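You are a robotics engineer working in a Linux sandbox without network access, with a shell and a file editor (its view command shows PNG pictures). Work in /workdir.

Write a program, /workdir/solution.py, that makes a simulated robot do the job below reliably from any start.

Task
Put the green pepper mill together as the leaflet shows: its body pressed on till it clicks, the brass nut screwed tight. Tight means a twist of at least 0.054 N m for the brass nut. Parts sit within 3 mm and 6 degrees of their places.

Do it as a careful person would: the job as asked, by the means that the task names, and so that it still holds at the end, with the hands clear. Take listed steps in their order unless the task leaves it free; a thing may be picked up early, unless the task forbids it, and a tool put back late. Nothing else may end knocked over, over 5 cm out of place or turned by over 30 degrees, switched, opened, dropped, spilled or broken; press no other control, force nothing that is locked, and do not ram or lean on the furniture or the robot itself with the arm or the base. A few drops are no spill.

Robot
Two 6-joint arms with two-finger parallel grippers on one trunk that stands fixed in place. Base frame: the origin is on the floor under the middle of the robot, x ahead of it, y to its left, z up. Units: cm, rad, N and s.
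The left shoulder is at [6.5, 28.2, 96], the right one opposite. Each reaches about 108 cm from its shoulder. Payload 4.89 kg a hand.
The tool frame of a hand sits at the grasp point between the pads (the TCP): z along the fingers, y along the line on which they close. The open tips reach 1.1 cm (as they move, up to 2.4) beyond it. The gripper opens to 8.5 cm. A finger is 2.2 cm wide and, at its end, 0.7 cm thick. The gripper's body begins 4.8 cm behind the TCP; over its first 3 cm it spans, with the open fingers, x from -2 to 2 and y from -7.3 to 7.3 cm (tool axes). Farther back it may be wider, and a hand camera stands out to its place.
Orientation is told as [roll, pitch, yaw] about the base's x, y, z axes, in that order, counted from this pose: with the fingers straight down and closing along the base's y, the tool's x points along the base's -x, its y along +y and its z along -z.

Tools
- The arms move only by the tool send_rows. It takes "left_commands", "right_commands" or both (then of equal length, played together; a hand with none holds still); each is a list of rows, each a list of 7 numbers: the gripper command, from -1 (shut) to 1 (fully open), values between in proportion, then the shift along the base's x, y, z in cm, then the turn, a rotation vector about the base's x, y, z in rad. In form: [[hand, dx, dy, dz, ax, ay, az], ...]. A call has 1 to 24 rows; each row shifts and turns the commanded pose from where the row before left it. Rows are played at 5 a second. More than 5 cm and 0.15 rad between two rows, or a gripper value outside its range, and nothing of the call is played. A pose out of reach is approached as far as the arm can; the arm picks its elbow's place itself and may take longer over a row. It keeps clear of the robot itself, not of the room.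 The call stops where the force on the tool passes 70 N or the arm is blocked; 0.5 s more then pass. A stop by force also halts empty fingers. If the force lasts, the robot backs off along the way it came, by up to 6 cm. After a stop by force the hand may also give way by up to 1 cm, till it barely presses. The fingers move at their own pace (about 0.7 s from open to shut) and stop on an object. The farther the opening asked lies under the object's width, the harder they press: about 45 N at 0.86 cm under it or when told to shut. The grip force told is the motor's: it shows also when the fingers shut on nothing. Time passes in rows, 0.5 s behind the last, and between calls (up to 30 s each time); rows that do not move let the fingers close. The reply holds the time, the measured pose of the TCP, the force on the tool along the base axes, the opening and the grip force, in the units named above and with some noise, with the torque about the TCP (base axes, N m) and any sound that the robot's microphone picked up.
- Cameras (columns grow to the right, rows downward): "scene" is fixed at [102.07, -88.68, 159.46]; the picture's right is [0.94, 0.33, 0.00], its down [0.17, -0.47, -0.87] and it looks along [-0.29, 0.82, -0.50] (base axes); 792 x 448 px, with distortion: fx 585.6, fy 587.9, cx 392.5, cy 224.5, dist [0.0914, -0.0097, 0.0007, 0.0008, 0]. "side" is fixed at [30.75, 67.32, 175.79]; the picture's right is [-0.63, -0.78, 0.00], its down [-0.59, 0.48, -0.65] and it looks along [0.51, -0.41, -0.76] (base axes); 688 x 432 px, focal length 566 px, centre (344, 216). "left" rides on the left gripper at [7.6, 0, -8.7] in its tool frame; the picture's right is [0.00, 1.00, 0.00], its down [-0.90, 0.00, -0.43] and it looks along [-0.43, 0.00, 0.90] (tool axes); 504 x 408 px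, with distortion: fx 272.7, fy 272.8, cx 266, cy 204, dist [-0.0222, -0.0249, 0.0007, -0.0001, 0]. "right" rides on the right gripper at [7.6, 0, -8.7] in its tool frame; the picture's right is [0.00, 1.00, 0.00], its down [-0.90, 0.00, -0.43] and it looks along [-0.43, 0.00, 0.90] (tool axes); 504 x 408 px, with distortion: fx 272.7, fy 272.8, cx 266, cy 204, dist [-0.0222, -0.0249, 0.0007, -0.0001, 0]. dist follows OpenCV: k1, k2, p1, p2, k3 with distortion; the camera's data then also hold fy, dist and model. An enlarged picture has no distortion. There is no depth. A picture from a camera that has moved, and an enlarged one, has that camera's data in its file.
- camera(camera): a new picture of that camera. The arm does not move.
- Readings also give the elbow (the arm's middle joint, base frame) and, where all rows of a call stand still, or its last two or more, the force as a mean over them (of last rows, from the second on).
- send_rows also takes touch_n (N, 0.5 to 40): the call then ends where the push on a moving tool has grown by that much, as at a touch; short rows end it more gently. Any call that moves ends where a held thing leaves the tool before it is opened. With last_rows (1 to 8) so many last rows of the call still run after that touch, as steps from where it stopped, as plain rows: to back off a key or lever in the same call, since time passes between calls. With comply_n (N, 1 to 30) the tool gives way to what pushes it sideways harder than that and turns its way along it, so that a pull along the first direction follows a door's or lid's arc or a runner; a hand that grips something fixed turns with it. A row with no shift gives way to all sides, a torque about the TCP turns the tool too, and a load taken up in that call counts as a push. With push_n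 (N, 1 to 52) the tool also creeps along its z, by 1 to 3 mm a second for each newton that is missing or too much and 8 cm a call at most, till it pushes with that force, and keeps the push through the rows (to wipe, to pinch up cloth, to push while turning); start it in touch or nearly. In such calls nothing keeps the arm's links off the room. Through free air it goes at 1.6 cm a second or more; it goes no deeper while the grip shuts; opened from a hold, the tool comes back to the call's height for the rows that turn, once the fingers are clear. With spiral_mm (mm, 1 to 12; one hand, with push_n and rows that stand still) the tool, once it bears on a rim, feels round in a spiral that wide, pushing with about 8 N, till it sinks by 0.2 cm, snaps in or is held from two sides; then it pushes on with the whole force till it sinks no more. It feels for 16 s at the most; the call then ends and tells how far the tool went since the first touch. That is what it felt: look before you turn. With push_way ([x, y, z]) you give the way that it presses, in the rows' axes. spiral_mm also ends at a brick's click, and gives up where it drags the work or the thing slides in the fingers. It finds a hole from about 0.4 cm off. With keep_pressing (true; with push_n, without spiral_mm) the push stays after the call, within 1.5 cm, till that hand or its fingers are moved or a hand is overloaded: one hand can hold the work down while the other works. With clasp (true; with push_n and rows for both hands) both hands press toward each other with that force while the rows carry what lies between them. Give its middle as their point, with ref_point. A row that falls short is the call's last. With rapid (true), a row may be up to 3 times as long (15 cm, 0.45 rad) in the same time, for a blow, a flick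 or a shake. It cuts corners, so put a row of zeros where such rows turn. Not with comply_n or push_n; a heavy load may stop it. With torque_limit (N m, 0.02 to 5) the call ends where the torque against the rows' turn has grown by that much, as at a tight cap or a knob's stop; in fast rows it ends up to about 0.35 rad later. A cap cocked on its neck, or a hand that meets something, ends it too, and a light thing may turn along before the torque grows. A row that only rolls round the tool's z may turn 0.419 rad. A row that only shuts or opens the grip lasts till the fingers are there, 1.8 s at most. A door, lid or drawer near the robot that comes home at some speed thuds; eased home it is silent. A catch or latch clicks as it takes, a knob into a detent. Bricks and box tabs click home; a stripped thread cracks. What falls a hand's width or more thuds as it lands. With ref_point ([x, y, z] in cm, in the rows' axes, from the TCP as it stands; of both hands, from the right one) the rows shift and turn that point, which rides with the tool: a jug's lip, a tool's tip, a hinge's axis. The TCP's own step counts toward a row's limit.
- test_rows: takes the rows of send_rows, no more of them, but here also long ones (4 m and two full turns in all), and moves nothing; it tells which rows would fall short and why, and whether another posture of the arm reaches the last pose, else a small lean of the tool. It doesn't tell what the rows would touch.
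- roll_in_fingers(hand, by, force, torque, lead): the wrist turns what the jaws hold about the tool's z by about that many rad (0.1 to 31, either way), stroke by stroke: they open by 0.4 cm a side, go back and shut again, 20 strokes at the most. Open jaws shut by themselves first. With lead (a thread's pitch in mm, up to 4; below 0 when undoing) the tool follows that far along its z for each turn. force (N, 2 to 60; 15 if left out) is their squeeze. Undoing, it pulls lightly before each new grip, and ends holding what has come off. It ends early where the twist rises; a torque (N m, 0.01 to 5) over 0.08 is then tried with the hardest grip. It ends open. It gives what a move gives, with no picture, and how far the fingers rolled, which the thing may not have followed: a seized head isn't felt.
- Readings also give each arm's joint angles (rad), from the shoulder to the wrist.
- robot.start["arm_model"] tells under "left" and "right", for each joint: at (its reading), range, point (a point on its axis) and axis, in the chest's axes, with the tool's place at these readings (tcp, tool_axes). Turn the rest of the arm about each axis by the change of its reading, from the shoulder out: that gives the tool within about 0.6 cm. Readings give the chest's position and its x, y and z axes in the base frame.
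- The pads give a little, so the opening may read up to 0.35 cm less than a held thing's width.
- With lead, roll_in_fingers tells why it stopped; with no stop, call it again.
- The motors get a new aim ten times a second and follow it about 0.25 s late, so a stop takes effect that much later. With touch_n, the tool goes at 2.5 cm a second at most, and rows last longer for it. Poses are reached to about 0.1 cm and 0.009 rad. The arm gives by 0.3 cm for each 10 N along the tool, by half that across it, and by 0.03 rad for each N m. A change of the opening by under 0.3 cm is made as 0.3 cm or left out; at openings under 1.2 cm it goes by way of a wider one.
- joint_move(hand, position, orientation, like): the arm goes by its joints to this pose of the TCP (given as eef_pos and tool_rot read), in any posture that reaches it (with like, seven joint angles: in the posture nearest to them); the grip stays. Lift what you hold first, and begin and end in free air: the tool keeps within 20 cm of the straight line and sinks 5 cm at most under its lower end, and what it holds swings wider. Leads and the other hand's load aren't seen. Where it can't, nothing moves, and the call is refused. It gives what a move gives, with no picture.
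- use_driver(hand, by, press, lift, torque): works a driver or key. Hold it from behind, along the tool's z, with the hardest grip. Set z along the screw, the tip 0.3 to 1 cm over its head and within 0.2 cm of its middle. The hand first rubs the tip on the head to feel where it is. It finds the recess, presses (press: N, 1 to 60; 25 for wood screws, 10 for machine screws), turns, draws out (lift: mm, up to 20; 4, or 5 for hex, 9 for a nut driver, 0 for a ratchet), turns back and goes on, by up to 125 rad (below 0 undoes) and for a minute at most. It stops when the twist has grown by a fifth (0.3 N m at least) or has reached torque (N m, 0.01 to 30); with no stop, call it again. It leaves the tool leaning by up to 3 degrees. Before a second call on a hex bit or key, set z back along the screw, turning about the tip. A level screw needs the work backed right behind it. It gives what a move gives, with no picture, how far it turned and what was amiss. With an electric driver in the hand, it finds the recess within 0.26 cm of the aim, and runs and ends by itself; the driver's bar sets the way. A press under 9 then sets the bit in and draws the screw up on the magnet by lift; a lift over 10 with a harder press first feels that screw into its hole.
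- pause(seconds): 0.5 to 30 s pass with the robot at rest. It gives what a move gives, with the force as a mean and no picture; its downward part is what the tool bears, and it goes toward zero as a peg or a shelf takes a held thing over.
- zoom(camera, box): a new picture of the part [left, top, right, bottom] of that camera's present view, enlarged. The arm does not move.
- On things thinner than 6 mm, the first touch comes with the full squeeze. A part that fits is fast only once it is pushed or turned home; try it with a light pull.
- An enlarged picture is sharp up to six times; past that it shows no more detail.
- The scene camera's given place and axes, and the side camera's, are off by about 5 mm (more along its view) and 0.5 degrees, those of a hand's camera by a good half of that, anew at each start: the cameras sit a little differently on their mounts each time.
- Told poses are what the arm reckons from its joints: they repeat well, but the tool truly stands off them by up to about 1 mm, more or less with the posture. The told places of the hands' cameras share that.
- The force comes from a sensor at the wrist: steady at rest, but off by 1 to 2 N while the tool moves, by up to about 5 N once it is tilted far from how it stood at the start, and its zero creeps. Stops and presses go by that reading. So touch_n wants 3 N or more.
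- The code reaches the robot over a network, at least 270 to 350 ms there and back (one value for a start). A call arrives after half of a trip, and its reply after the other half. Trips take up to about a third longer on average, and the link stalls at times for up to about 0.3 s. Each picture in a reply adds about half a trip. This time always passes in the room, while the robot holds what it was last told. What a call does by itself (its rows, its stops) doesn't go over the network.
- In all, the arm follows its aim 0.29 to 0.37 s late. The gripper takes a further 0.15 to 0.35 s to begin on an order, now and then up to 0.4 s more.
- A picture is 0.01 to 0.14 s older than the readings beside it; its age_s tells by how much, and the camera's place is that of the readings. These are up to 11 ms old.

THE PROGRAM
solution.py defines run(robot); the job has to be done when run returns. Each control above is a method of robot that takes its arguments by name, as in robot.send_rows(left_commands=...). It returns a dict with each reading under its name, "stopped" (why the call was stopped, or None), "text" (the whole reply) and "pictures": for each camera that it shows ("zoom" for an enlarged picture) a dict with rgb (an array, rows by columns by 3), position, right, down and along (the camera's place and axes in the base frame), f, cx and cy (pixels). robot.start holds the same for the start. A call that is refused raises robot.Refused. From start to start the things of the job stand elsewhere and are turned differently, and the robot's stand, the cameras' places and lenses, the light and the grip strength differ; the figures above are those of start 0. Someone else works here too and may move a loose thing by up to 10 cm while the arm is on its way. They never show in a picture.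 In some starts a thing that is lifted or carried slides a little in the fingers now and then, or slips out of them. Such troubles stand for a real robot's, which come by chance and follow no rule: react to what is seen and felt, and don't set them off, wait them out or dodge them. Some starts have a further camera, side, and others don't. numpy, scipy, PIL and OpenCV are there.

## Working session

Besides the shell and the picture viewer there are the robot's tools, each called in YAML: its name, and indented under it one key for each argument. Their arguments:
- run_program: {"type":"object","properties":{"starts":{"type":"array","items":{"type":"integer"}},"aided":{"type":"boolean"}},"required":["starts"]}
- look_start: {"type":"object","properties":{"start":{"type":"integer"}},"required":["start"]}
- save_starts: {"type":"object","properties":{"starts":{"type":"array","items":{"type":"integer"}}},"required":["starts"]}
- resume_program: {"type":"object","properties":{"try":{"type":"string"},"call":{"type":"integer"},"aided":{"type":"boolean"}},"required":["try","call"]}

Start 0 reads:
t: 0.0
left_eef_pos: [47.28, 29.98, 119.8]
left_tool_rot: [0.0, 0.0, -0.002]
left_wrist_force: [0.0, 0.0, 0.0]
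left_torque: [0.0, 0.0, 0.0]
left_opening: 8.52
left_grip_force: 0.0
left_joint angles: [-0.035, -0.185, 0.0, 1.595, 1.41, 1.571, -0.037]
left_elbow: [-1.8, 41.01, 137.81]
right_eef_pos: [54.87, -11.52, 114.57]
right_tool_rot: [0.0, 0.0, 0.0]
right_wrist_force: [0.0, 0.0, 0.0]
right_torque: [0.0, 0.0, 0.0]
right_opening: 8.52
right_grip_force: 0.1
right_joint angles: [0.323, 0.161, 0.0, 1.389, 1.55, 1.571, 0.325]
right_elbow: [12.21, -39.18, 137.9]
chest position: [-0.0, -0.0, 96.01]
chest axes: [[1.0, 0.0, 0.0], [0.0, 1.0, 0.0], [0.0, 0.0, 1.0]]
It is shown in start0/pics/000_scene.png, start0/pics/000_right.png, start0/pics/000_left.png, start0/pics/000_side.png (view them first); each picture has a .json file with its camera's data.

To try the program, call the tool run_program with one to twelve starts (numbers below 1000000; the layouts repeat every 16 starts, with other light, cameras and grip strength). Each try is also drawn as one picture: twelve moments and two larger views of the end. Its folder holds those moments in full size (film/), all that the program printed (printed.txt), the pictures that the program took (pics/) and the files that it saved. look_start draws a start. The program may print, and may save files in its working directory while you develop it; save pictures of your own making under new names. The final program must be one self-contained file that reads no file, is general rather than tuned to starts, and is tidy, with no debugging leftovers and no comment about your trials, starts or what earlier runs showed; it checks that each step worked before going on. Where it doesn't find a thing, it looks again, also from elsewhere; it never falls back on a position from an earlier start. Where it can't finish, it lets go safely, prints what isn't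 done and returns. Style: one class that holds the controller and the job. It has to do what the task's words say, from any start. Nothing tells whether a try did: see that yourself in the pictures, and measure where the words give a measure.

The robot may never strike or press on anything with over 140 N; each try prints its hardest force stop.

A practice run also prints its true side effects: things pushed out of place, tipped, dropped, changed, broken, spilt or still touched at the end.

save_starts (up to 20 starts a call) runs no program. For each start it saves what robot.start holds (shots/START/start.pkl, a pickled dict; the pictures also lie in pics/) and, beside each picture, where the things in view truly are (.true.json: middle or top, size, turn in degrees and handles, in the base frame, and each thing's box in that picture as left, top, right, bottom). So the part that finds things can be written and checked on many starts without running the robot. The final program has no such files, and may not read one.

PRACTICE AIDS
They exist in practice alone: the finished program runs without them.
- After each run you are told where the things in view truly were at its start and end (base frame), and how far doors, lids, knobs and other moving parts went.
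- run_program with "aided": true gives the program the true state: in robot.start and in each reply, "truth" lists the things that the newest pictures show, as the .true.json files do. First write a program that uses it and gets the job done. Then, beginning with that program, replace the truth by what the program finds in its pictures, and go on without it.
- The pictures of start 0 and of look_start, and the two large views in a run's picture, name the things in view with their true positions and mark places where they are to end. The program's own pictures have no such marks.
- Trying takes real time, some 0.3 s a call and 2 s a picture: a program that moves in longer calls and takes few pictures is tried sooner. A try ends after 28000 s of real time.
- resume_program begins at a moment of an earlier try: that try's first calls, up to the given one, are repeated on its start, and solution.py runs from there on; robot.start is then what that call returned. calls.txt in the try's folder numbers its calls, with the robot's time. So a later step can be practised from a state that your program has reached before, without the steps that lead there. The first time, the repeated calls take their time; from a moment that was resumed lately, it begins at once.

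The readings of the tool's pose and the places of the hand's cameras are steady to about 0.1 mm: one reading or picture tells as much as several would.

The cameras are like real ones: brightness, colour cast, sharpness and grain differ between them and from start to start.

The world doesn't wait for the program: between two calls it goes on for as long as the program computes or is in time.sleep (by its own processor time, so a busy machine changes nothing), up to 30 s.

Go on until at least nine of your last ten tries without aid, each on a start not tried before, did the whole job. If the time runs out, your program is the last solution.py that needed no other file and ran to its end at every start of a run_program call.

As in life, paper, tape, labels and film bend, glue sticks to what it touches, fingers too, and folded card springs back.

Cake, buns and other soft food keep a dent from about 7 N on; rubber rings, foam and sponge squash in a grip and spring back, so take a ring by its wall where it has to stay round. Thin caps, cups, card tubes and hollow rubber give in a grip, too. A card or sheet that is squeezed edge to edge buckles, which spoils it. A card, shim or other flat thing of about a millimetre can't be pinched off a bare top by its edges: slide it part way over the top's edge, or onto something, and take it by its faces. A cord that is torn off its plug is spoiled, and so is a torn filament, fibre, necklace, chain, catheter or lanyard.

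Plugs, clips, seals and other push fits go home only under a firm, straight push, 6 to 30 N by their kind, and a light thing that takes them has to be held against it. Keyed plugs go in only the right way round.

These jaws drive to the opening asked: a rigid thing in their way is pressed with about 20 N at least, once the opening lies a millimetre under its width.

```bash
cd /workdir; ls -laR . | head -50; cat start0/pics/*.json; nproc; free -g; python3 -c "import cv2, scipy, numpy; print(cv2.__version__, scipy.__version__, numpy.__version__)"
```

```text
.:
total 16
drwxr-xr-x  4 agent agent 4096 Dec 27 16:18 .
drwxr-xr-x 22 root  root  4096 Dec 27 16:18 ..
drwxr-xr-x  2 agent agent 4096 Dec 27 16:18 pics
drwxr-xr-x  3 agent agent 4096 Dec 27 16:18 start0

./pics:
total 8
drwxr-xr-x 2 agent agent 4096 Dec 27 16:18 .
drwxr-xr-x 4 agent agent 4096 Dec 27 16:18 ..

./start0:
total 12
drwxr-xr-x 3 agent agent 4096 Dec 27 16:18 .
drwxr-xr-x 4 agent agent 4096 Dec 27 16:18 ..
drwxr-xr-x 2 agent agent 4096 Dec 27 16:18 pics

./start0/pics:
total 1600
drwxr-xr-x 2 agent agent   4096 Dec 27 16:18 .
drwxr-xr-x 3 agent agent   4096 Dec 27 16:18 ..
-rw-r--r-- 1 agent agent    275 Jan  1  1970 000_left.json
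-rw-r--r-- 1 agent agent 261822 Jan  1  1970 000_left.png
-rw-r--r-- 1 agent agent    274 Jan  1  1970 000_right.json
-rw-r--r-- 1 agent agent 242047 Jan  1  1970 000_right.png
-rw-r--r-- 1 agent agent    274 Jan  1  1970 000_scene.json
-rw-r--r-- 1 agent agent 581141 Jan  1  1970 000_scene.png
-rw-r--r-- 1 agent agent    197 Jan  1  1970 000_side.json
-rw-r--r-- 1 agent agent 521060 Jan  1  1970 000_side.png
{"position": [39.67, 29.99, 128.46], "right": [0.0029, 1.0, -0.0005], "down": [0.9021, -0.0023, 0.4317], "along": [0.4317, -0.0017, -0.9021], "f": 272.7, "cx": 266.0, "cy": 204.0, "fy": 272.8, "dist": [-0.0222, -0.0249, 0.0007, -0.0001, 0], "model": "radial", "age_s": 0.092}{"position": [47.08, -11.56, 123.25], "right": [0.001, 1.0, 0.0001], "down": [0.9019, -0.0009, 0.4319], "along": [0.4319, -0.0003, -0.9019], "f": 272.7, "cx": 266.0, "cy": 204.0, "fy": 272.8, "dist": [-0.0222, -0.0249, 0.0007, -0.0001, 0], "model": "radial", "age_s": 0.111}{"position": [102.07, -88.68, 159.46], "right": [0.9439, 0.3301, 0.0], "down": [0.165, -0.4719, -0.8661], "along": [-0.2859, 0.8175, -0.4999], "f": 585.6, "cx": 392.5, "cy": 224.5, "fy": 587.9, "dist": [0.0914, -0.0097, 0.0007, 0.0008, 0], "model": "radial", "age_s": 0.084}{"position": [30.75, 67.32, 175.79], "right": [-0.6277, -0.7784, 0.0], "down": [-0.5909, 0.4765, -0.6509], "along": [0.5067, -0.4086, -0.7591], "f": 565.7, "cx": 344.0, "cy": 216.0, "age_s": 0.111}2
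               total        used        free      shared  buff/cache   available
Mem:               3           0           3           0           0           3
Swap:              0           0           0
4.12.0 1.16.1 2.3.5
```

View /workdir/start0/pics/000_scene.png

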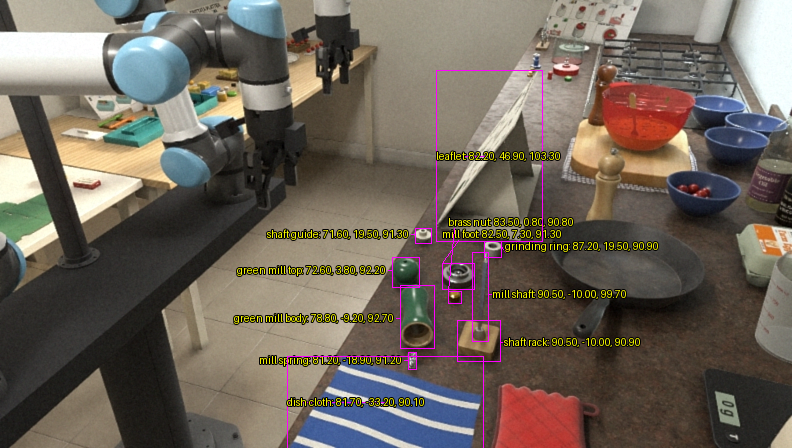

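View /workdir/start0/pics/000_right.png

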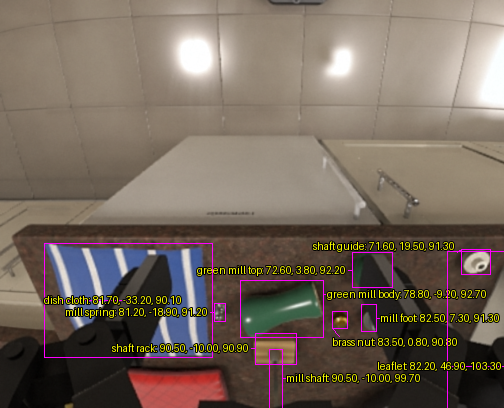

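View /workdir/start0/pics/000_left.png

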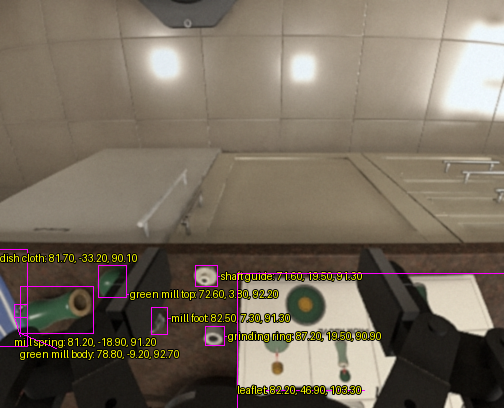

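View /workdir/start0/pics/000_side.png

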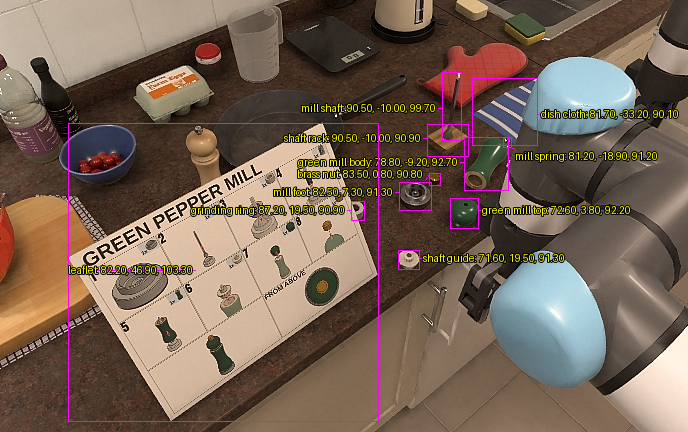

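save_starts:
  starts: [0,1,2,3,4,5,6,7,8,9,10,11,12,13,14,15]

```text
shots/0: start.pkl, pics/000_scene.true.json, pics/000_right.true.json, pics/000_left.true.json, pics/000_side.true.json
shots/1: start.pkl, pics/000_scene.true.json, pics/000_right.true.json, pics/000_left.true.json, pics/000_side.true.json
shots/2: start.pkl, pics/000_scene.true.json, pics/000_right.true.json, pics/000_left.true.json, pics/000_side.true.json
shots/3: start.pkl, pics/000_scene.true.json, pics/000_right.true.json, pics/000_left.true.json, pics/000_side.true.json
shots/4: start.pkl, pics/000_scene.true.json, pics/000_right.true.json, pics/000_left.true.json, pics/000_side.true.json
shots/5: start.pkl, pics/000_scene.true.json, pics/000_right.true.json, pics/000_left.true.json, pics/000_side.true.json
shots/6: start.pkl, pics/000_scene.true.json, pics/000_right.true.json, pics/000_left.true.json, pics/000_side.true.json
shots/7: start.pkl, pics/000_scene.true.json, pics/000_right.true.json, pics/000_left.true.json, pics/000_side.true.json
shots/8: start.pkl, pics/000_scene.true.json, pics/000_right.true.json, pics/000_left.true.json, pics/000_side.true.json
shots/9: start.pkl, pics/000_scene.true.json, pics/000_right.true.json, pics/000_left.true.json, pics/000_side.true.json
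shots/10: start.pkl, pics/000_scene.true.json, pics/000_right.true.json, pics/000_left.true.json, pics/000_side.true.json
shots/11: start.pkl, pics/000_scene.true.json, pics/000_right.true.json, pics/000_left.true.json, pics/000_side.true.json
shots/12: start.pkl, pics/000_scene.true.json, pics/000_right.true.json, pics/000_left.true.json, pics/000_side.true.json
shots/13: start.pkl, pics/000_scene.true.json, pics/000_right.true.json, pics/000_left.true.json, pics/000_side.true.json
shots/14: start.pkl, pics/000_scene.true.json, pics/000_right.true.json, pics/000_left.true.json, pics/000_side.true.json
shots/15: start.pkl, pics/000_scene.true.json, pics/000_right.true.json, pics/000_left.true.json, pics/000_side.true.json
```

```bash
cd /workdir; ls -R shots | head -40; cat shots/0/pics/*scene*.true.json
```

```text
shots:
0
1
10
11
12
13
14
15
2
3
4
5
6
7
8
9

shots/0:
pics
start.pkl

shots/0/pics:
000_left.json
000_left.png
000_left.true.json
000_right.json
000_right.png
000_right.true.json
000_scene.json
000_scene.png
000_scene.true.json
000_side.json
000_side.png
000_side.true.json

shots/1:
pics
start.pkl

{"time_s": 0.0, "things": [{"name": "mill foot", "centre": [82.5, 7.3, 91.3], "size": [6.2, 6.2, 2.6], "yaw": -104.0, "tilt": 0, "foot_top_z": [90.0, 92.6], "box": [442, 263, 474, 289]}, {"name": "mill shaft", "centre": [90.5, -10.0, 99.7], "size": [2.3, 2.3, 18.0], "yaw": -90.0, "tilt": 0, "foot_top_z": [90.7, 108.7], "box": [472, 252, 488, 341]}, {"name": "grinding ring", "centre": [87.2, 19.5, 90.9], "size": [3.6, 3.6, 1.8], "yaw": -161.0, "tilt": 0, "foot_top_z": [90.0, 91.8], "box": [484, 241, 501, 257]}, {"name": "mill spring", "centre": [81.2, -18.9, 91.2], "size": [1.5, 1.5, 2.4], "yaw": -92.0, "tilt": 0, "foot_top_z": [90.0, 92.4], "box": [408, 352, 416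, 369]}, {"name": "shaft guide", "centre": [71.6, 19.5, 91.3], "size": [3.8, 3.8, 2.5], "yaw": 53.0, "tilt": 0, "foot_top_z": [90.0, 92.5], "box": [415, 228, 431, 243]}, {"name": "green mill top", "centre": [72.6, 3.8, 92.2], "size": [5.5, 5.5, 4.4], "yaw": 130.0, "tilt": 0, "foot_top_z": [90.0, 94.4], "box": [392, 257, 419, 287]}, {"name": "green mill body", "centre": [78.8, -9.2, 92.7], "size": [5.7, 5.7, 11.2], "yaw": 110.0, "tilt": 91, "foot_top_z": [89.7, 95.7], "box": [400, 285, 434, 348]}, {"name": "brass nut", "centre": [83.5, 0.8, 90.8], "size": [2.2, 2.2, 1.6], "yaw": 7.0, "tilt": 0, "foot_top_z": [90.0, 91.6], "box": [448, 291, 461, 303]}, {"name": "dish cloth", "centre": [81.7, -33.2, 90.1], "corners": [[93.0, -45.1, 90.1], [93.5, -21.4, 90.1], [69.6, -20.8, 90.3], [69.1, -44.4, 90.1]], "top_z": 90.3, "own_corners": [[69.6, -20.8, 90.3], [69.1, -44.4, 90.1], [93.0, -45.1, 90.1], [93.5, -21.4, 90.1]], "lies_open": 1.0, "box": [287, 356, 483, 451]}, {"name": "shaft rack", "centre": [90.5, -10.0, 90.9], "size": [7.0, 6.0, 1.8], "yaw": -90.0, "tilt": 0, "foot_top_z": [90.0, 91.8], "box": [457, 320, 500, 361]}, {"name": "leaflet", "centre": [82.2, 46.9, 103.3], "size": [42.0, 19.3, 26.5], "yaw": -89.0, "tilt": 0, "foot_top_z": [90.0, 116.5], "box": [436, 70, 542, 241]}]}
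```

```bash
cd /workdir; cat > summ.py <<'E'
import json,glob,pickle
for s in range(16):
    T={}
    for f in glob.glob(f'shots/{s}/pics/*.true.json'):
        for t in json.load(open(f))['things']: T[t['name']]=t
    st=pickle.load(open(f'shots/{s}/start.pkl','rb'))
    print('START',s,list(st['pictures']),st['left_eef_pos'],st['right_eef_pos'],st['pictures']['scene']['position'],st.get('chest position'))
    for n,t in sorted(T.items()):
        print('   ',n,t['centre'],t.get('size'),t.get('yaw'),t.get('tilt'),t.get('foot_top_z'))
st=pickle.load(open(f'shots/0/start.pkl','rb'))
for k,v in st.items():
    if k!='pictures': print(k,v)
E
python3 summ.py
```

```text
START 0 ['scene', 'right', 'left', 'side'] [47.28, 29.98, 119.8] [54.87, -11.52, 114.57] [102.07 -88.68 159.46] [-0.0, -0.0, 96.01]
    brass nut [83.5, 0.8, 90.8] [2.2, 2.2, 1.6] 7.0 0 [90.0, 91.6]
    dish cloth [81.7, -33.2, 90.1] None None None None
    green mill body [78.8, -9.2, 92.7] [5.7, 5.7, 11.2] 110.0 91 [89.7, 95.7]
    green mill top [72.6, 3.8, 92.2] [5.5, 5.5, 4.4] 130.0 0 [90.0, 94.4]
    grinding ring [87.2, 19.5, 90.9] [3.6, 3.6, 1.8] -161.0 0 [90.0, 91.8]
    leaflet [82.2, 46.9, 103.3] [42.0, 19.3, 26.5] -89.0 0 [90.0, 116.5]
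    mill foot [82.5, 7.3, 91.3] [6.2, 6.2, 2.6] -104.0 0 [90.0, 92.6]
    mill shaft [90.5, -10.0, 99.7] [2.3, 2.3, 18.0] -90.0 0 [90.7, 108.7]
    mill spring [81.2, -18.9, 91.2] [1.5, 1.5, 2.4] -92.0 0 [90.0, 92.4]
    shaft guide [71.6, 19.5, 91.3] [3.8, 3.8, 2.5] 53.0 0 [90.0, 92.5]
    shaft rack [90.5, -10.0, 90.9] [7.0, 6.0, 1.8] -90.0 0 [90.0, 91.8]
START 1 ['scene', 'right', 'left', 'side'] [42.48, 21.02, 124.7] [51.64, -21.74, 117.87] [127.55 -48.53 129.23] [0.01, -0.0, 96.0]
    brass nut [60.1, -16.7, 90.8] [2.2, 2.2, 1.6] -128.0 0 [90.0, 91.6]
    dish cloth [66.7, -33.2, 90.1] None None None None
    green mill body [56.5, 17.5, 92.7] [5.7, 5.7, 11.2] -53.0 91 [89.7, 95.7]
    green mill top [72.0, 11.0, 92.2] [5.5, 5.5, 4.4] -32.0 0 [90.0, 94.4]
    grinding ring [73.6, -17.8, 90.9] [3.6, 3.6, 1.8] -76.0 0 [90.0, 91.8]
    leaflet [65.2, 46.9, 103.3] [42.0, 19.3, 26.5] -88.0 0 [90.0, 116.5]
    mill foot [71.3, 0.0, 91.3] [6.2, 6.2, 2.6] -156.0 0 [90.0, 92.6]
    mill shaft [75.5, -10.0, 99.7] [2.3, 2.3, 18.0] -90.0 0 [90.7, 108.7]
    mill spring [64.6, -3.7, 91.2] [1.5, 1.5, 2.4] -131.0 0 [90.0, 92.4]
    shaft guide [61.8, -9.8, 91.3] [3.8, 3.8, 2.5] 154.0 0 [90.0, 92.5]
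    shaft rack [75.5, -10.0, 90.9] [7.0, 6.0, 1.8] -90.0 0 [90.0, 91.8]
START 2 ['scene', 'right', 'left', 'side'] [50.65, 24.04, 115.34] [52.78, -18.79, 116.79] [ 92.19  28.56 192.63] [-0.0, 0.01, 95.99]
    brass nut [84.5, 23.0, 90.8] [2.2, 2.2, 1.6] -151.0 0 [90.0, 91.6]
    dish cloth [76.7, -28.2, 90.1] None None None None
    green mill body [67.1, 5.8, 92.7] [5.7, 5.7, 11.2] 168.0 92 [89.6, 95.7]
    green mill top [74.2, 15.2, 92.2] [5.5, 5.5, 4.4] -161.0 0 [90.0, 94.4]
    grinding ring [65.0, 17.0, 90.9] [3.6, 3.6, 1.8] 167.0 0 [90.0, 91.8]
    leaflet [75.3, 50.7, 103.3] [42.0, 19.3, 26.5] -87.0 0 [90.0, 116.5]
    mill foot [81.8, 5.8, 91.3] [6.2, 6.2, 2.6] -6.0 0 [90.0, 92.6]
    mill shaft [85.5, -5.0, 99.7] [2.3, 2.3, 18.0] -90.0 0 [90.7, 108.7]
    mill spring [75.0, -0.5, 91.2] [1.5, 1.5, 2.4] 56.0 0 [90.0, 92.4]
    shaft guide [68.1, -4.2, 91.3] [3.8, 3.8, 2.5] -24.0 0 [90.0, 92.5]
    shaft rack [85.5, -5.0, 90.9] [7.0, 6.0, 1.8] -90.0 0 [90.0, 91.8]
START 3 ['scene', 'right', 'left', 'side'] [37.41, 10.27, 124.76] [47.96, -29.14, 120.2] [ 27.37  93.1  134.42] [-0.01, -0.0, 96.0]
    brass nut [67.6, 3.0, 90.8] [2.2, 2.2, 1.6] 62.0 0 [90.0, 91.6]
    dish cloth [76.7, -38.2, 90.1] None None None None
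    green mill body [79.9, 10.8, 92.7] [5.7, 5.7, 11.2] -49.0 91 [89.7, 95.7]
    green mill top [69.2, 11.5, 92.2] [5.5, 5.5, 4.4] 39.0 0 [90.0, 94.4]
    grinding ring [70.0, -22.2, 90.9] [3.6, 3.6, 1.8] 29.0 0 [90.0, 91.8]
    mill foot [78.2, -2.4, 91.3] [6.2, 6.2, 2.6] 174.0 0 [90.0, 92.6]
    mill shaft [71.8, -11.9, 99.7] [2.3, 2.3, 18.0] -98.0 0 [90.7, 108.7]
    mill spring [71.8, -5.4, 91.2] [1.5, 1.5, 2.4] 11.0 0 [90.0, 92.4]
    shaft guide [79.5, -10.3, 91.3] [3.8, 3.8, 2.5] 3.0 0 [90.0, 92.5]
    shaft rack [71.8, -11.9, 90.9] [7.0, 6.0, 1.8] -98.0 0 [90.0, 91.8]
START 4 ['scene', 'right', 'left', 'side'] [50.4, 24.45, 118.07] [52.76, -18.94, 114.66] [ -7.22 -71.99 135.28] [-0.01, -0.01, 95.99]
    brass nut [73.1, 4.2, 90.8] [2.2, 2.2, 1.6] -156.0 0 [90.0, 91.6]
    dish cloth [81.7, -33.2, 90.1] None None None None
    green mill body [84.6, 15.1, 92.7] [5.7, 5.7, 11.2] -169.0 91 [89.7, 95.7]
    green mill top [72.0, -12.0, 92.2] [5.5, 5.5, 4.4] -112.0 0 [90.0, 94.4]
    grinding ring [80.2, -7.2, 90.9] [3.6, 3.6, 1.8] 165.0 0 [90.0, 91.8]
    leaflet [83.0, 44.0, 103.3] [42.0, 19.3, 26.5] -90.0 0 [90.0, 116.5]
    mill foot [82.7, 0.9, 91.3] [6.2, 6.2, 2.6] 141.0 0 [90.0, 92.6]
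    mill shaft [82.0, -15.8, 99.7] [2.3, 2.3, 18.0] -126.0 0 [90.7, 108.7]
    mill spring [83.5, 8.2, 91.2] [1.5, 1.5, 2.4] -85.0 0 [90.0, 92.4]
    shaft guide [70.9, 17.3, 91.3] [3.8, 3.8, 2.5] 174.0 0 [90.0, 92.5]
    shaft rack [82.0, -15.8, 90.9] [7.0, 6.0, 1.8] -126.0 0 [90.0, 91.8]
START 5 ['scene', 'right', 'left', 'side'] [52.93, 18.41, 119.24] [43.29, -19.44, 124.62] [127.43 -52.78 132.74] [0.02, -0.0, 96.0]
    brass nut [61.8, -25.2, 90.8] [2.2, 2.2, 1.6] 106.0 0 [90.0, 91.6]
    green mill body [71.9, 6.0, 95.6] [5.7, 5.7, 11.2] -101.0 0 [90.0, 101.2]
    green mill top [57.0, -3.1, 92.2] [5.5, 5.5, 4.4] -80.0 0 [90.0, 94.4]
    grinding ring [73.2, -16.5, 90.9] [3.6, 3.6, 1.8] -54.0 0 [90.0, 91.8]
    leaflet [66.2, 32.8, 103.3] [42.0, 19.3, 26.5] -89.0 0 [90.0, 116.5]
    mill foot [71.5, -4.8, 91.3] [6.2, 6.2, 2.6] 35.0 0 [90.0, 92.6]
    mill shaft [72.2, -25.5, 99.7] [2.3, 2.3, 18.0] -103.0 0 [90.7, 108.7]
    mill spring [62.6, -2.3, 91.2] [1.5, 1.5, 2.4] 59.0 0 [90.0, 92.4]
    salt mill head [93.0, 29.0, 105.2] None None None None
    salt mill nut [93.0, 29.0, 108.4] None None None None
    shaft guide [62.4, -18.2, 91.3] [3.8, 3.8, 2.5] 137.0 0 [90.0, 92.5]
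    shaft rack [72.2, -25.5, 90.9] [7.0, 6.0, 1.8] -103.0 0 [90.0, 91.8]
START 6 ['scene', 'right', 'left', 'side'] [52.76, 18.94, 115.9] [51.11, -22.97, 121.69] [ -1.9   77.98 128.47] [-0.01, 0.0, 95.99]
    brass nut [63.1, 16.4, 90.8] [2.2, 2.2, 1.6] -13.0 0 [90.0, 91.6]
    dish cloth [71.7, -33.2, 90.1] None None None None
    green mill body [77.8, 14.2, 92.7] [5.7, 5.7, 11.2] 89.0 91 [89.7, 95.7]
    green mill top [69.9, 9.9, 92.2] [5.5, 5.5, 4.4] -93.0 0 [90.0, 94.4]
    grinding ring [68.9, -13.5, 90.9] [3.6, 3.6, 1.8] -106.0 0 [90.0, 91.8]
    leaflet [73.0, 44.0, 103.3] [42.0, 19.3, 26.5] -90.0 0 [90.0, 116.5]
    mill foot [72.0, 0.1, 91.3] [6.2, 6.2, 2.6] 135.0 0 [90.0, 92.6]
    mill shaft [80.1, -12.1, 99.7] [2.3, 2.3, 18.0] -83.0 0 [90.7, 108.7]
    mill spring [65.0, 3.1, 91.2] [1.5, 1.5, 2.4] -152.0 0 [90.0, 92.4]
    shaft guide [63.2, -7.1, 91.3] [3.8, 3.8, 2.5] 58.0 0 [90.0, 92.5]
    shaft rack [80.1, -12.1, 90.9] [7.0, 6.0, 1.8] -83.0 0 [90.0, 91.8]
START 7 ['scene', 'right', 'left', 'side'] [49.05, 27.07, 123.6] [51.22, -22.77, 116.95] [  8.53 -49.37 129.74] [0.01, -0.02, 96.0]
    brass nut [65.2, -18.6, 90.8] [2.2, 2.2, 1.6] 117.0 0 [90.0, 91.6]
    dish cloth [71.7, -33.2, 90.1] None None None None
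    green mill body [80.0, 14.0, 95.6] [5.7, 5.7, 11.2] -90.0 0 [90.0, 101.2]
    green mill top [70.6, 16.2, 92.2] [5.5, 5.5, 4.4] 166.0 0 [90.0, 94.4]
    grinding ring [70.1, -6.2, 90.9] [3.6, 3.6, 1.8] -165.0 0 [90.0, 91.8]
    leaflet [71.0, 44.6, 103.3] [42.0, 19.3, 26.5] -86.0 0 [90.0, 116.5]
    mill foot [76.4, 5.6, 91.3] [6.2, 6.2, 2.6] -88.0 0 [90.0, 92.6]
    mill shaft [78.6, -4.8, 99.7] [2.3, 2.3, 18.0] -103.0 0 [90.7, 108.7]
    mill spring [71.2, -1.2, 91.2] [1.5, 1.5, 2.4] -157.0 0 [90.0, 92.4]
    shaft guide [63.6, 0.4, 91.3] [3.8, 3.8, 2.5] 133.0 0 [90.0, 92.5]
    shaft rack [78.6, -4.8, 90.9] [7.0, 6.0, 1.8] -103.0 0 [90.0, 91.8]
START 8 ['scene', 'right', 'left', 'side'] [60.61, 23.51, 114.65] [51.52, -22.08, 118.9] [ 97.8  -53.01 142.91] [-0.0, 0.0, 95.99]
    brass nut [64.1, -9.6, 90.8] [2.2, 2.2, 1.6] -144.0 0 [90.0, 91.6]
    dish cloth [66.7, -38.2, 90.1] None None None None
    frying pan [96.0, 6.0, 94.3] [45.6, 28.0, 8.6] -102.0 0 [90.0, 98.6]
    green mill body [74.4, 10.5, 95.6] [5.7, 5.7, 11.2] -88.0 0 [90.0, 101.2]
    green mill top [65.8, 11.7, 92.2] [5.5, 5.5, 4.4] 38.0 0 [90.0, 94.4]
    grinding ring [60.9, -20.9, 90.9] [3.6, 3.6, 1.8] 143.0 0 [90.0, 91.8]
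    leaflet [66.6, 38.8, 103.3] [42.0, 19.3, 26.5] -87.0 0 [90.0, 116.5]
    mill foot [71.6, -1.1, 91.3] [6.2, 6.2, 2.6] -163.0 0 [90.0, 92.6]
    mill shaft [73.1, -16.7, 99.7] [2.3, 2.3, 18.0] -56.0 0 [90.7, 108.7]
    mill spring [64.0, 3.8, 91.2] [1.5, 1.5, 2.4] -34.0 0 [90.0, 92.4]
    salt mill [93.0, 34.0, 96.3] [5.7, 5.7, 12.6] -90.0 0 [90.0, 102.6]
    salt mill head [93.0, 34.0, 105.2] None None None None
    salt mill nut [93.0, 34.0, 108.4] None None None None
    shaft guide [57.7, 12.9, 91.3] [3.8, 3.8, 2.5] -180.0 0 [90.0, 92.5]
    shaft rack [73.1, -16.7, 90.9] [7.0, 6.0, 1.8] -56.0 0 [90.0, 91.8]
START 9 ['scene', 'right', 'left', 'side'] [48.37, 28.38, 116.44] [38.48, -5.07, 124.05] [ 98.67 -39.33 135.91] [0.01, -0.02, 96.01]
    brass nut [57.5, 4.0, 90.8] [2.2, 2.2, 1.6] -60.0 0 [90.0, 91.6]
    green mill body [74.7, 21.1, 95.6] [5.7, 5.7, 11.2] -87.0 0 [90.0, 101.2]
    green mill top [65.6, 22.3, 92.2] [5.5, 5.5, 4.4] 9.0 0 [90.0, 94.4]
    grinding ring [57.2, 14.9, 90.9] [3.6, 3.6, 1.8] 162.0 0 [90.0, 91.8]
    leaflet [68.0, 49.0, 103.3] [42.0, 19.3, 26.5] -90.0 0 [90.0, 116.5]
    mill foot [65.4, 13.0, 91.3] [6.2, 6.2, 2.6] 62.0 0 [90.0, 92.6]
    mill shaft [73.6, -5.0, 99.7] [2.3, 2.3, 18.0] -122.0 0 [90.7, 108.7]
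    mill spring [72.6, 2.9, 91.2] [1.5, 1.5, 2.4] 71.0 0 [90.0, 92.4]
    shaft guide [64.1, 0.4, 91.3] [3.8, 3.8, 2.5] 71.0 0 [90.0, 92.5]
START 10 ['scene', 'right', 'left', 'side'] [57.61, 22.98, 116.16] [45.77, -12.58, 122.15] [  2.93  77.21 138.35] [0.01, 0.0, 95.99]
    brass nut [74.1, 5.2, 90.8] [2.2, 2.2, 1.6] -17.0 0 [90.0, 91.6]
    green mill body [80.0, 14.0, 95.6] [5.7, 5.7, 11.2] -90.0 0 [90.0, 101.2]
    green mill top [71.9, 13.9, 92.2] [5.5, 5.5, 4.4] 121.0 0 [90.0, 94.4]
    grinding ring [62.1, 15.1, 90.9] [3.6, 3.6, 1.8] 112.0 0 [90.0, 91.8]
    leaflet [71.4, 42.8, 103.3] [42.0, 19.3, 26.5] -88.0 0 [90.0, 116.5]
    mill foot [63.8, -3.9, 91.3] [6.2, 6.2, 2.6] 6.0 0 [90.0, 92.6]
    mill shaft [79.4, -3.7, 99.7] [2.3, 2.3, 18.0] -109.0 0 [90.7, 108.7]
    mill spring [66.5, -18.5, 91.2] [1.5, 1.5, 2.4] 66.0 0 [90.0, 92.4]
    salt mill head [98.0, 39.0, 105.2] None None None None
    salt mill nut [98.0, 39.0, 108.4] None None None None
    shaft guide [64.1, 3.9, 91.3] [3.8, 3.8, 2.5] 87.0 0 [90.0, 92.5]
    shaft rack [79.4, -3.7, 90.9] [7.0, 6.0, 1.8] -109.0 0 [90.0, 91.8]
START 11 ['scene', 'right', 'left', 'side'] [59.32, 32.98, 115.47] [44.76, -15.72, 125.03] [ 22.23 -59.17 121.55] [-0.01, -0.0, 96.02]
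    brass nut [87.1, -17.9, 90.8] [2.2, 2.2, 1.6] 90.0 0 [90.0, 91.6]
    green mill body [84.7, 13.9, 92.7] [5.7, 5.7, 11.2] -120.0 91 [89.7, 95.7]
    green mill top [72.1, 6.4, 92.2] [5.5, 5.5, 4.4] 54.0 0 [90.0, 94.4]
    grinding ring [73.1, -7.8, 90.9] [3.6, 3.6, 1.8] -121.0 0 [90.0, 91.8]
    leaflet [81.4, 43.7, 103.3] [42.0, 19.3, 26.5] -90.0 0 [90.0, 116.5]
    mill foot [81.4, -1.0, 91.3] [6.2, 6.2, 2.6] 13.0 0 [90.0, 92.6]
    mill shaft [87.2, -10.2, 99.7] [2.3, 2.3, 18.0] -80.0 0 [90.7, 108.7]
    mill spring [77.9, -15.4, 91.2] [1.5, 1.5, 2.4] -49.0 0 [90.0, 92.4]
    shaft guide [74.7, 15.3, 91.3] [3.8, 3.8, 2.5] -6.0 0 [90.0, 92.5]
START 12 ['scene', 'right', 'left', 'side'] [48.23, 28.59, 117.84] [53.59, -16.49, 118.58] [140.49 101.82 135.76] [-0.01, -0.01, 96.01]
    brass nut [86.5, -8.3, 90.8] [2.2, 2.2, 1.6] -61.0 0 [90.0, 91.6]
    dish cloth [81.7, -23.2, 90.1] None None None None
    green mill body [89.7, 22.4, 95.6] [5.7, 5.7, 11.2] -94.0 0 [90.0, 101.2]
    green mill top [76.9, 24.4, 92.2] [5.5, 5.5, 4.4] 68.0 0 [90.0, 94.4]
    grinding ring [77.9, -1.7, 90.9] [3.6, 3.6, 1.8] 16.0 0 [90.0, 91.8]
    mill foot [81.8, 9.9, 91.3] [6.2, 6.2, 2.6] -166.0 0 [90.0, 92.6]
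    mill shaft [89.0, 0.4, 99.7] [2.3, 2.3, 18.0] -81.0 0 [90.7, 108.7]
    mill spring [76.8, -6.9, 91.2] [1.5, 1.5, 2.4] 176.0 0 [90.0, 92.4]
    shaft guide [72.2, 12.0, 91.3] [3.8, 3.8, 2.5] 12.0 0 [90.0, 92.5]
START 13 ['scene', 'right', 'left', 'side'] [49.14, 26.95, 123.63] [44.36, -16.7, 125.15] [  7.73  88.49 129.42] [0.01, -0.01, 95.99]
    brass nut [68.3, 3.0, 90.8] [2.2, 2.2, 1.6] -119.0 0 [90.0, 91.6]
    green mill body [79.4, 14.1, 92.7] [5.7, 5.7, 11.2] -53.0 91 [89.7, 95.7]
    green mill top [71.7, -5.2, 92.2] [5.5, 5.5, 4.4] 33.0 0 [90.0, 94.4]
    grinding ring [75.4, -14.4, 90.9] [3.6, 3.6, 1.8] 110.0 0 [90.0, 91.8]
    leaflet [76.9, 44.3, 103.3] [42.0, 19.3, 26.5] -90.0 0 [90.0, 116.5]
    mill foot [81.6, 1.8, 91.3] [6.2, 6.2, 2.6] 61.0 0 [90.0, 92.6]
    mill shaft [85.2, -11.8, 99.7] [2.3, 2.3, 18.0] -90.0 0 [90.7, 108.7]
    mill spring [67.5, 7.6, 91.2] [1.5, 1.5, 2.4] 136.0 0 [90.0, 92.4]
    shaft guide [68.8, 13.7, 91.3] [3.8, 3.8, 2.5] 69.0 0 [90.0, 92.5]
START 14 ['scene', 'right', 'left', 'side'] [48.9, 27.4, 118.27] [44.16, -17.25, 124.71] [140.37 -52.32 123.78] [0.01, 0.01, 96.02]
    brass nut [78.8, 10.5, 90.8] [2.2, 2.2, 1.6] 86.0 0 [90.0, 91.6]
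    green mill body [85.1, 16.5, 92.7] [5.7, 5.7, 11.2] 83.0 91 [89.7, 95.7]
    green mill top [76.1, 16.8, 92.2] [5.5, 5.5, 4.4] -19.0 0 [90.0, 94.4]
    grinding ring [73.5, -10.5, 90.9] [3.6, 3.6, 1.8] 54.0 0 [90.0, 91.8]
    leaflet [81.0, 44.6, 103.3] [42.0, 19.3, 26.5] -94.0 0 [90.0, 116.5]
    mill foot [85.7, 5.9, 91.3] [6.2, 6.2, 2.6] -87.0 0 [90.0, 92.6]
    mill shaft [86.0, -5.0, 99.7] [2.3, 2.3, 18.0] -64.0 0 [90.7, 108.7]
    mill spring [79.5, -14.3, 91.2] [1.5, 1.5, 2.4] 60.0 0 [90.0, 92.4]
    shaft guide [74.6, 2.0, 91.3] [3.8, 3.8, 2.5] -92.0 0 [90.0, 92.5]
START 15 ['scene', 'right', 'left', 'side'] [37.77, 8.86, 122.26] [47.65, -29.49, 117.45] [119.15  76.79 142.94] [0.0, 0.0, 95.98]
    brass nut [71.1, -18.0, 90.8] [2.2, 2.2, 1.6] 110.0 0 [90.0, 91.6]
    dish cloth [71.7, -43.2, 90.1] None None None None
    green mill body [78.1, 6.9, 92.7] [5.7, 5.7, 11.2] -175.0 91 [89.7, 95.7]
    green mill top [68.7, 7.4, 92.2] [5.5, 5.5, 4.4] 8.0 0 [90.0, 94.4]
    grinding ring [68.9, -26.8, 90.9] [3.6, 3.6, 1.8] 148.0 0 [90.0, 91.8]
    mill foot [77.7, -9.0, 91.3] [6.2, 6.2, 2.6] -4.0 0 [90.0, 92.6]
    mill shaft [79.8, -17.5, 99.7] [2.3, 2.3, 18.0] -90.0 0 [90.7, 108.7]
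    mill spring [69.3, -2.4, 91.2] [1.5, 1.5, 2.4] -173.0 0 [90.0, 92.4]
    shaft guide [62.4, -14.7, 91.3] [3.8, 3.8, 2.5] -97.0 0 [90.0, 92.5]
    shaft rack [79.8, -17.5, 90.9] [7.0, 6.0, 1.8] -90.0 0 [90.0, 91.8]
stopped None
text t: 0.0
left_eef_pos: [47.28, 29.98, 119.8]
left_tool_rot: [0.0, 0.0, -0.002]
left_wrist_force: [0.0, 0.0, 0.0]
left_torque: [0.0, 0.0, 0.0]
left_opening: 8.52
left_grip_force: 0.0
left_joint angles: [-0.035, -0.185, 0.0, 1.595, 1.41, 1.571, -0.037]
left_elbow: [-1.8, 41.01, 137.81]
right_eef_pos: [54.87, -11.52, 114.57]
right_tool_rot: [0.0, 0.0, 0.0]
right_wrist_force: [0.0, 0.0, 0.0]
right_torque: [0.0, 0.0, 0.0]
right_opening: 8.52
right_grip_force: 0.1
right_joint angles: [0.323, 0.161, 0.0, 1.389, 1.55, 1.571, 0.325]
right_elbow: [12.21, -39.18, 137.9]
chest position: [-0.0, -0.0, 96.01]
chest axes: [[1.0, 0.0, 0.0], [0.0, 1.0, 0.0], [0.0, 0.0, 1.0]]
t 0.0
left_eef_pos [47.28, 29.98, 119.8]
left_tool_rot [0.0, 0.0, -0.002]
left_wrist_force [0.0, 0.0, 0.0]
left_torque [0.0, 0.0, 0.0]
left_opening 8.52
left_grip_force 0.0
left_joint angles [-0.035, -0.185, 0.0, 1.595, 1.41, 1.571, -0.037]
left_elbow [-1.8, 41.01, 137.81]
right_eef_pos [54.87, -11.52, 114.57]
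right_tool_rot [0.0, 0.0, 0.0]
right_wrist_force [0.0, 0.0, 0.0]
right_torque [0.0, 0.0, 0.0]
right_opening 8.52
right_grip_force 0.1
right_joint angles [0.323, 0.161, 0.0, 1.389, 1.55, 1.571, 0.325]
right_elbow [12.21, -39.18, 137.9]
chest position [-0.0, -0.0, 96.01]
chest axes [[1.0, 0.0, 0.0], [0.0, 1.0, 0.0], [0.0, 0.0, 1.0]]
arm_model {'left': {'at': [-0.03421, -0.18535, 0.0, 1.5961, 1.41058, 1.57027, -0.03648], 'range': [[-2.96706, 2.96706], [-1.65806, 1.95477], [0.0, 0.0], [0.03491, 2.86234], [-1.15192, 4.76475], [-2.96706, 2.96706], [-3.05433, 3.05433]], 'point': [[6.0, 42.0, 0.0], [6.47, 28.21, 0.0], [6.47, 28.21, 0.0], [-1.8, 41.03, 41.77], [36.87, 42.36, 48.02], [37.31, 29.67, 48.02], [47.3, 30.0, 38.02]], 'axis': [[0.0, 0.0, -1.0], [-0.0343, 0.9994, 0.0], [0.0, 0.0, 0.0], [-0.0343, 0.9994, 0.0], [0.0343, -0.9994, 0.0], [0.9994, 0.0343, -0.0002], [0.0002, 0.0006, 1.0]], 'slides': [False, False, False, False, False, False, False], 'tcp': [47.3, 29.99, 23.81], 'tool_axes': [[-1.0, 0.0022, 0.0002], [0.0022, 1.0, -0.0006], [-0.0002, -0.0006, -1.0]]}, 'right': {'at': [0.32323, 0.16109, 0.0, 1.38876, 1.55055, 1.57097, 0.32376], 'range': [[-2.96706, 2.96706], [-1.65806, 1.95477], [0.0, 0.0], [0.03491, 2.86234], [-1.15192, 4.76475], [-2.96706, 2.96706], [-3.05433, 3.05433]], 'point': [[6.0, -42.0, 0.0], [1.62, -28.91, 0.0], [1.62, -28.91, 0.0], [12.24, -39.17, 41.95], [49.41, -26.72, 42.77], [45.37, -14.68, 42.77], [54.86, -11.5, 32.77]], 'axis': [[0.0, 0.0, 1.0], [-0.3177, 0.9482, 0.0], [0.0, 0.0, 0.0], [-0.3177, 0.9482, 0.0], [0.3177, -0.9482, 0.0], [-0.9482, -0.3177, -0.0006], [0.0006, 0.0, -1.0]], 'slides': [False, False, False, False, False, False, False], 'tcp': [54.87, -11.5, 18.57], 'tool_axes': [[-1.0, 0.0005, -0.0006], [0.0005, 1.0, 0.0], [0.0006, 0.0, -1.0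]]}}
```

```bash
cd /workdir; python3 -c "
from PIL import Image
for cam in ['scene','side']:
  for k in range(2):
    W=Image.new('RGB',(792*2,448*4))
    for i in range(8):
        s=k*8+i
        try: W.paste(Image.open(f'shots/{s}/pics/000_{cam}.png'),((i%2)*792,(i//2)*448))
        except Exception as e: print(e)
    W.save(f'pics/m_{cam}{k}.png')
"
```

```text
(no output)
```

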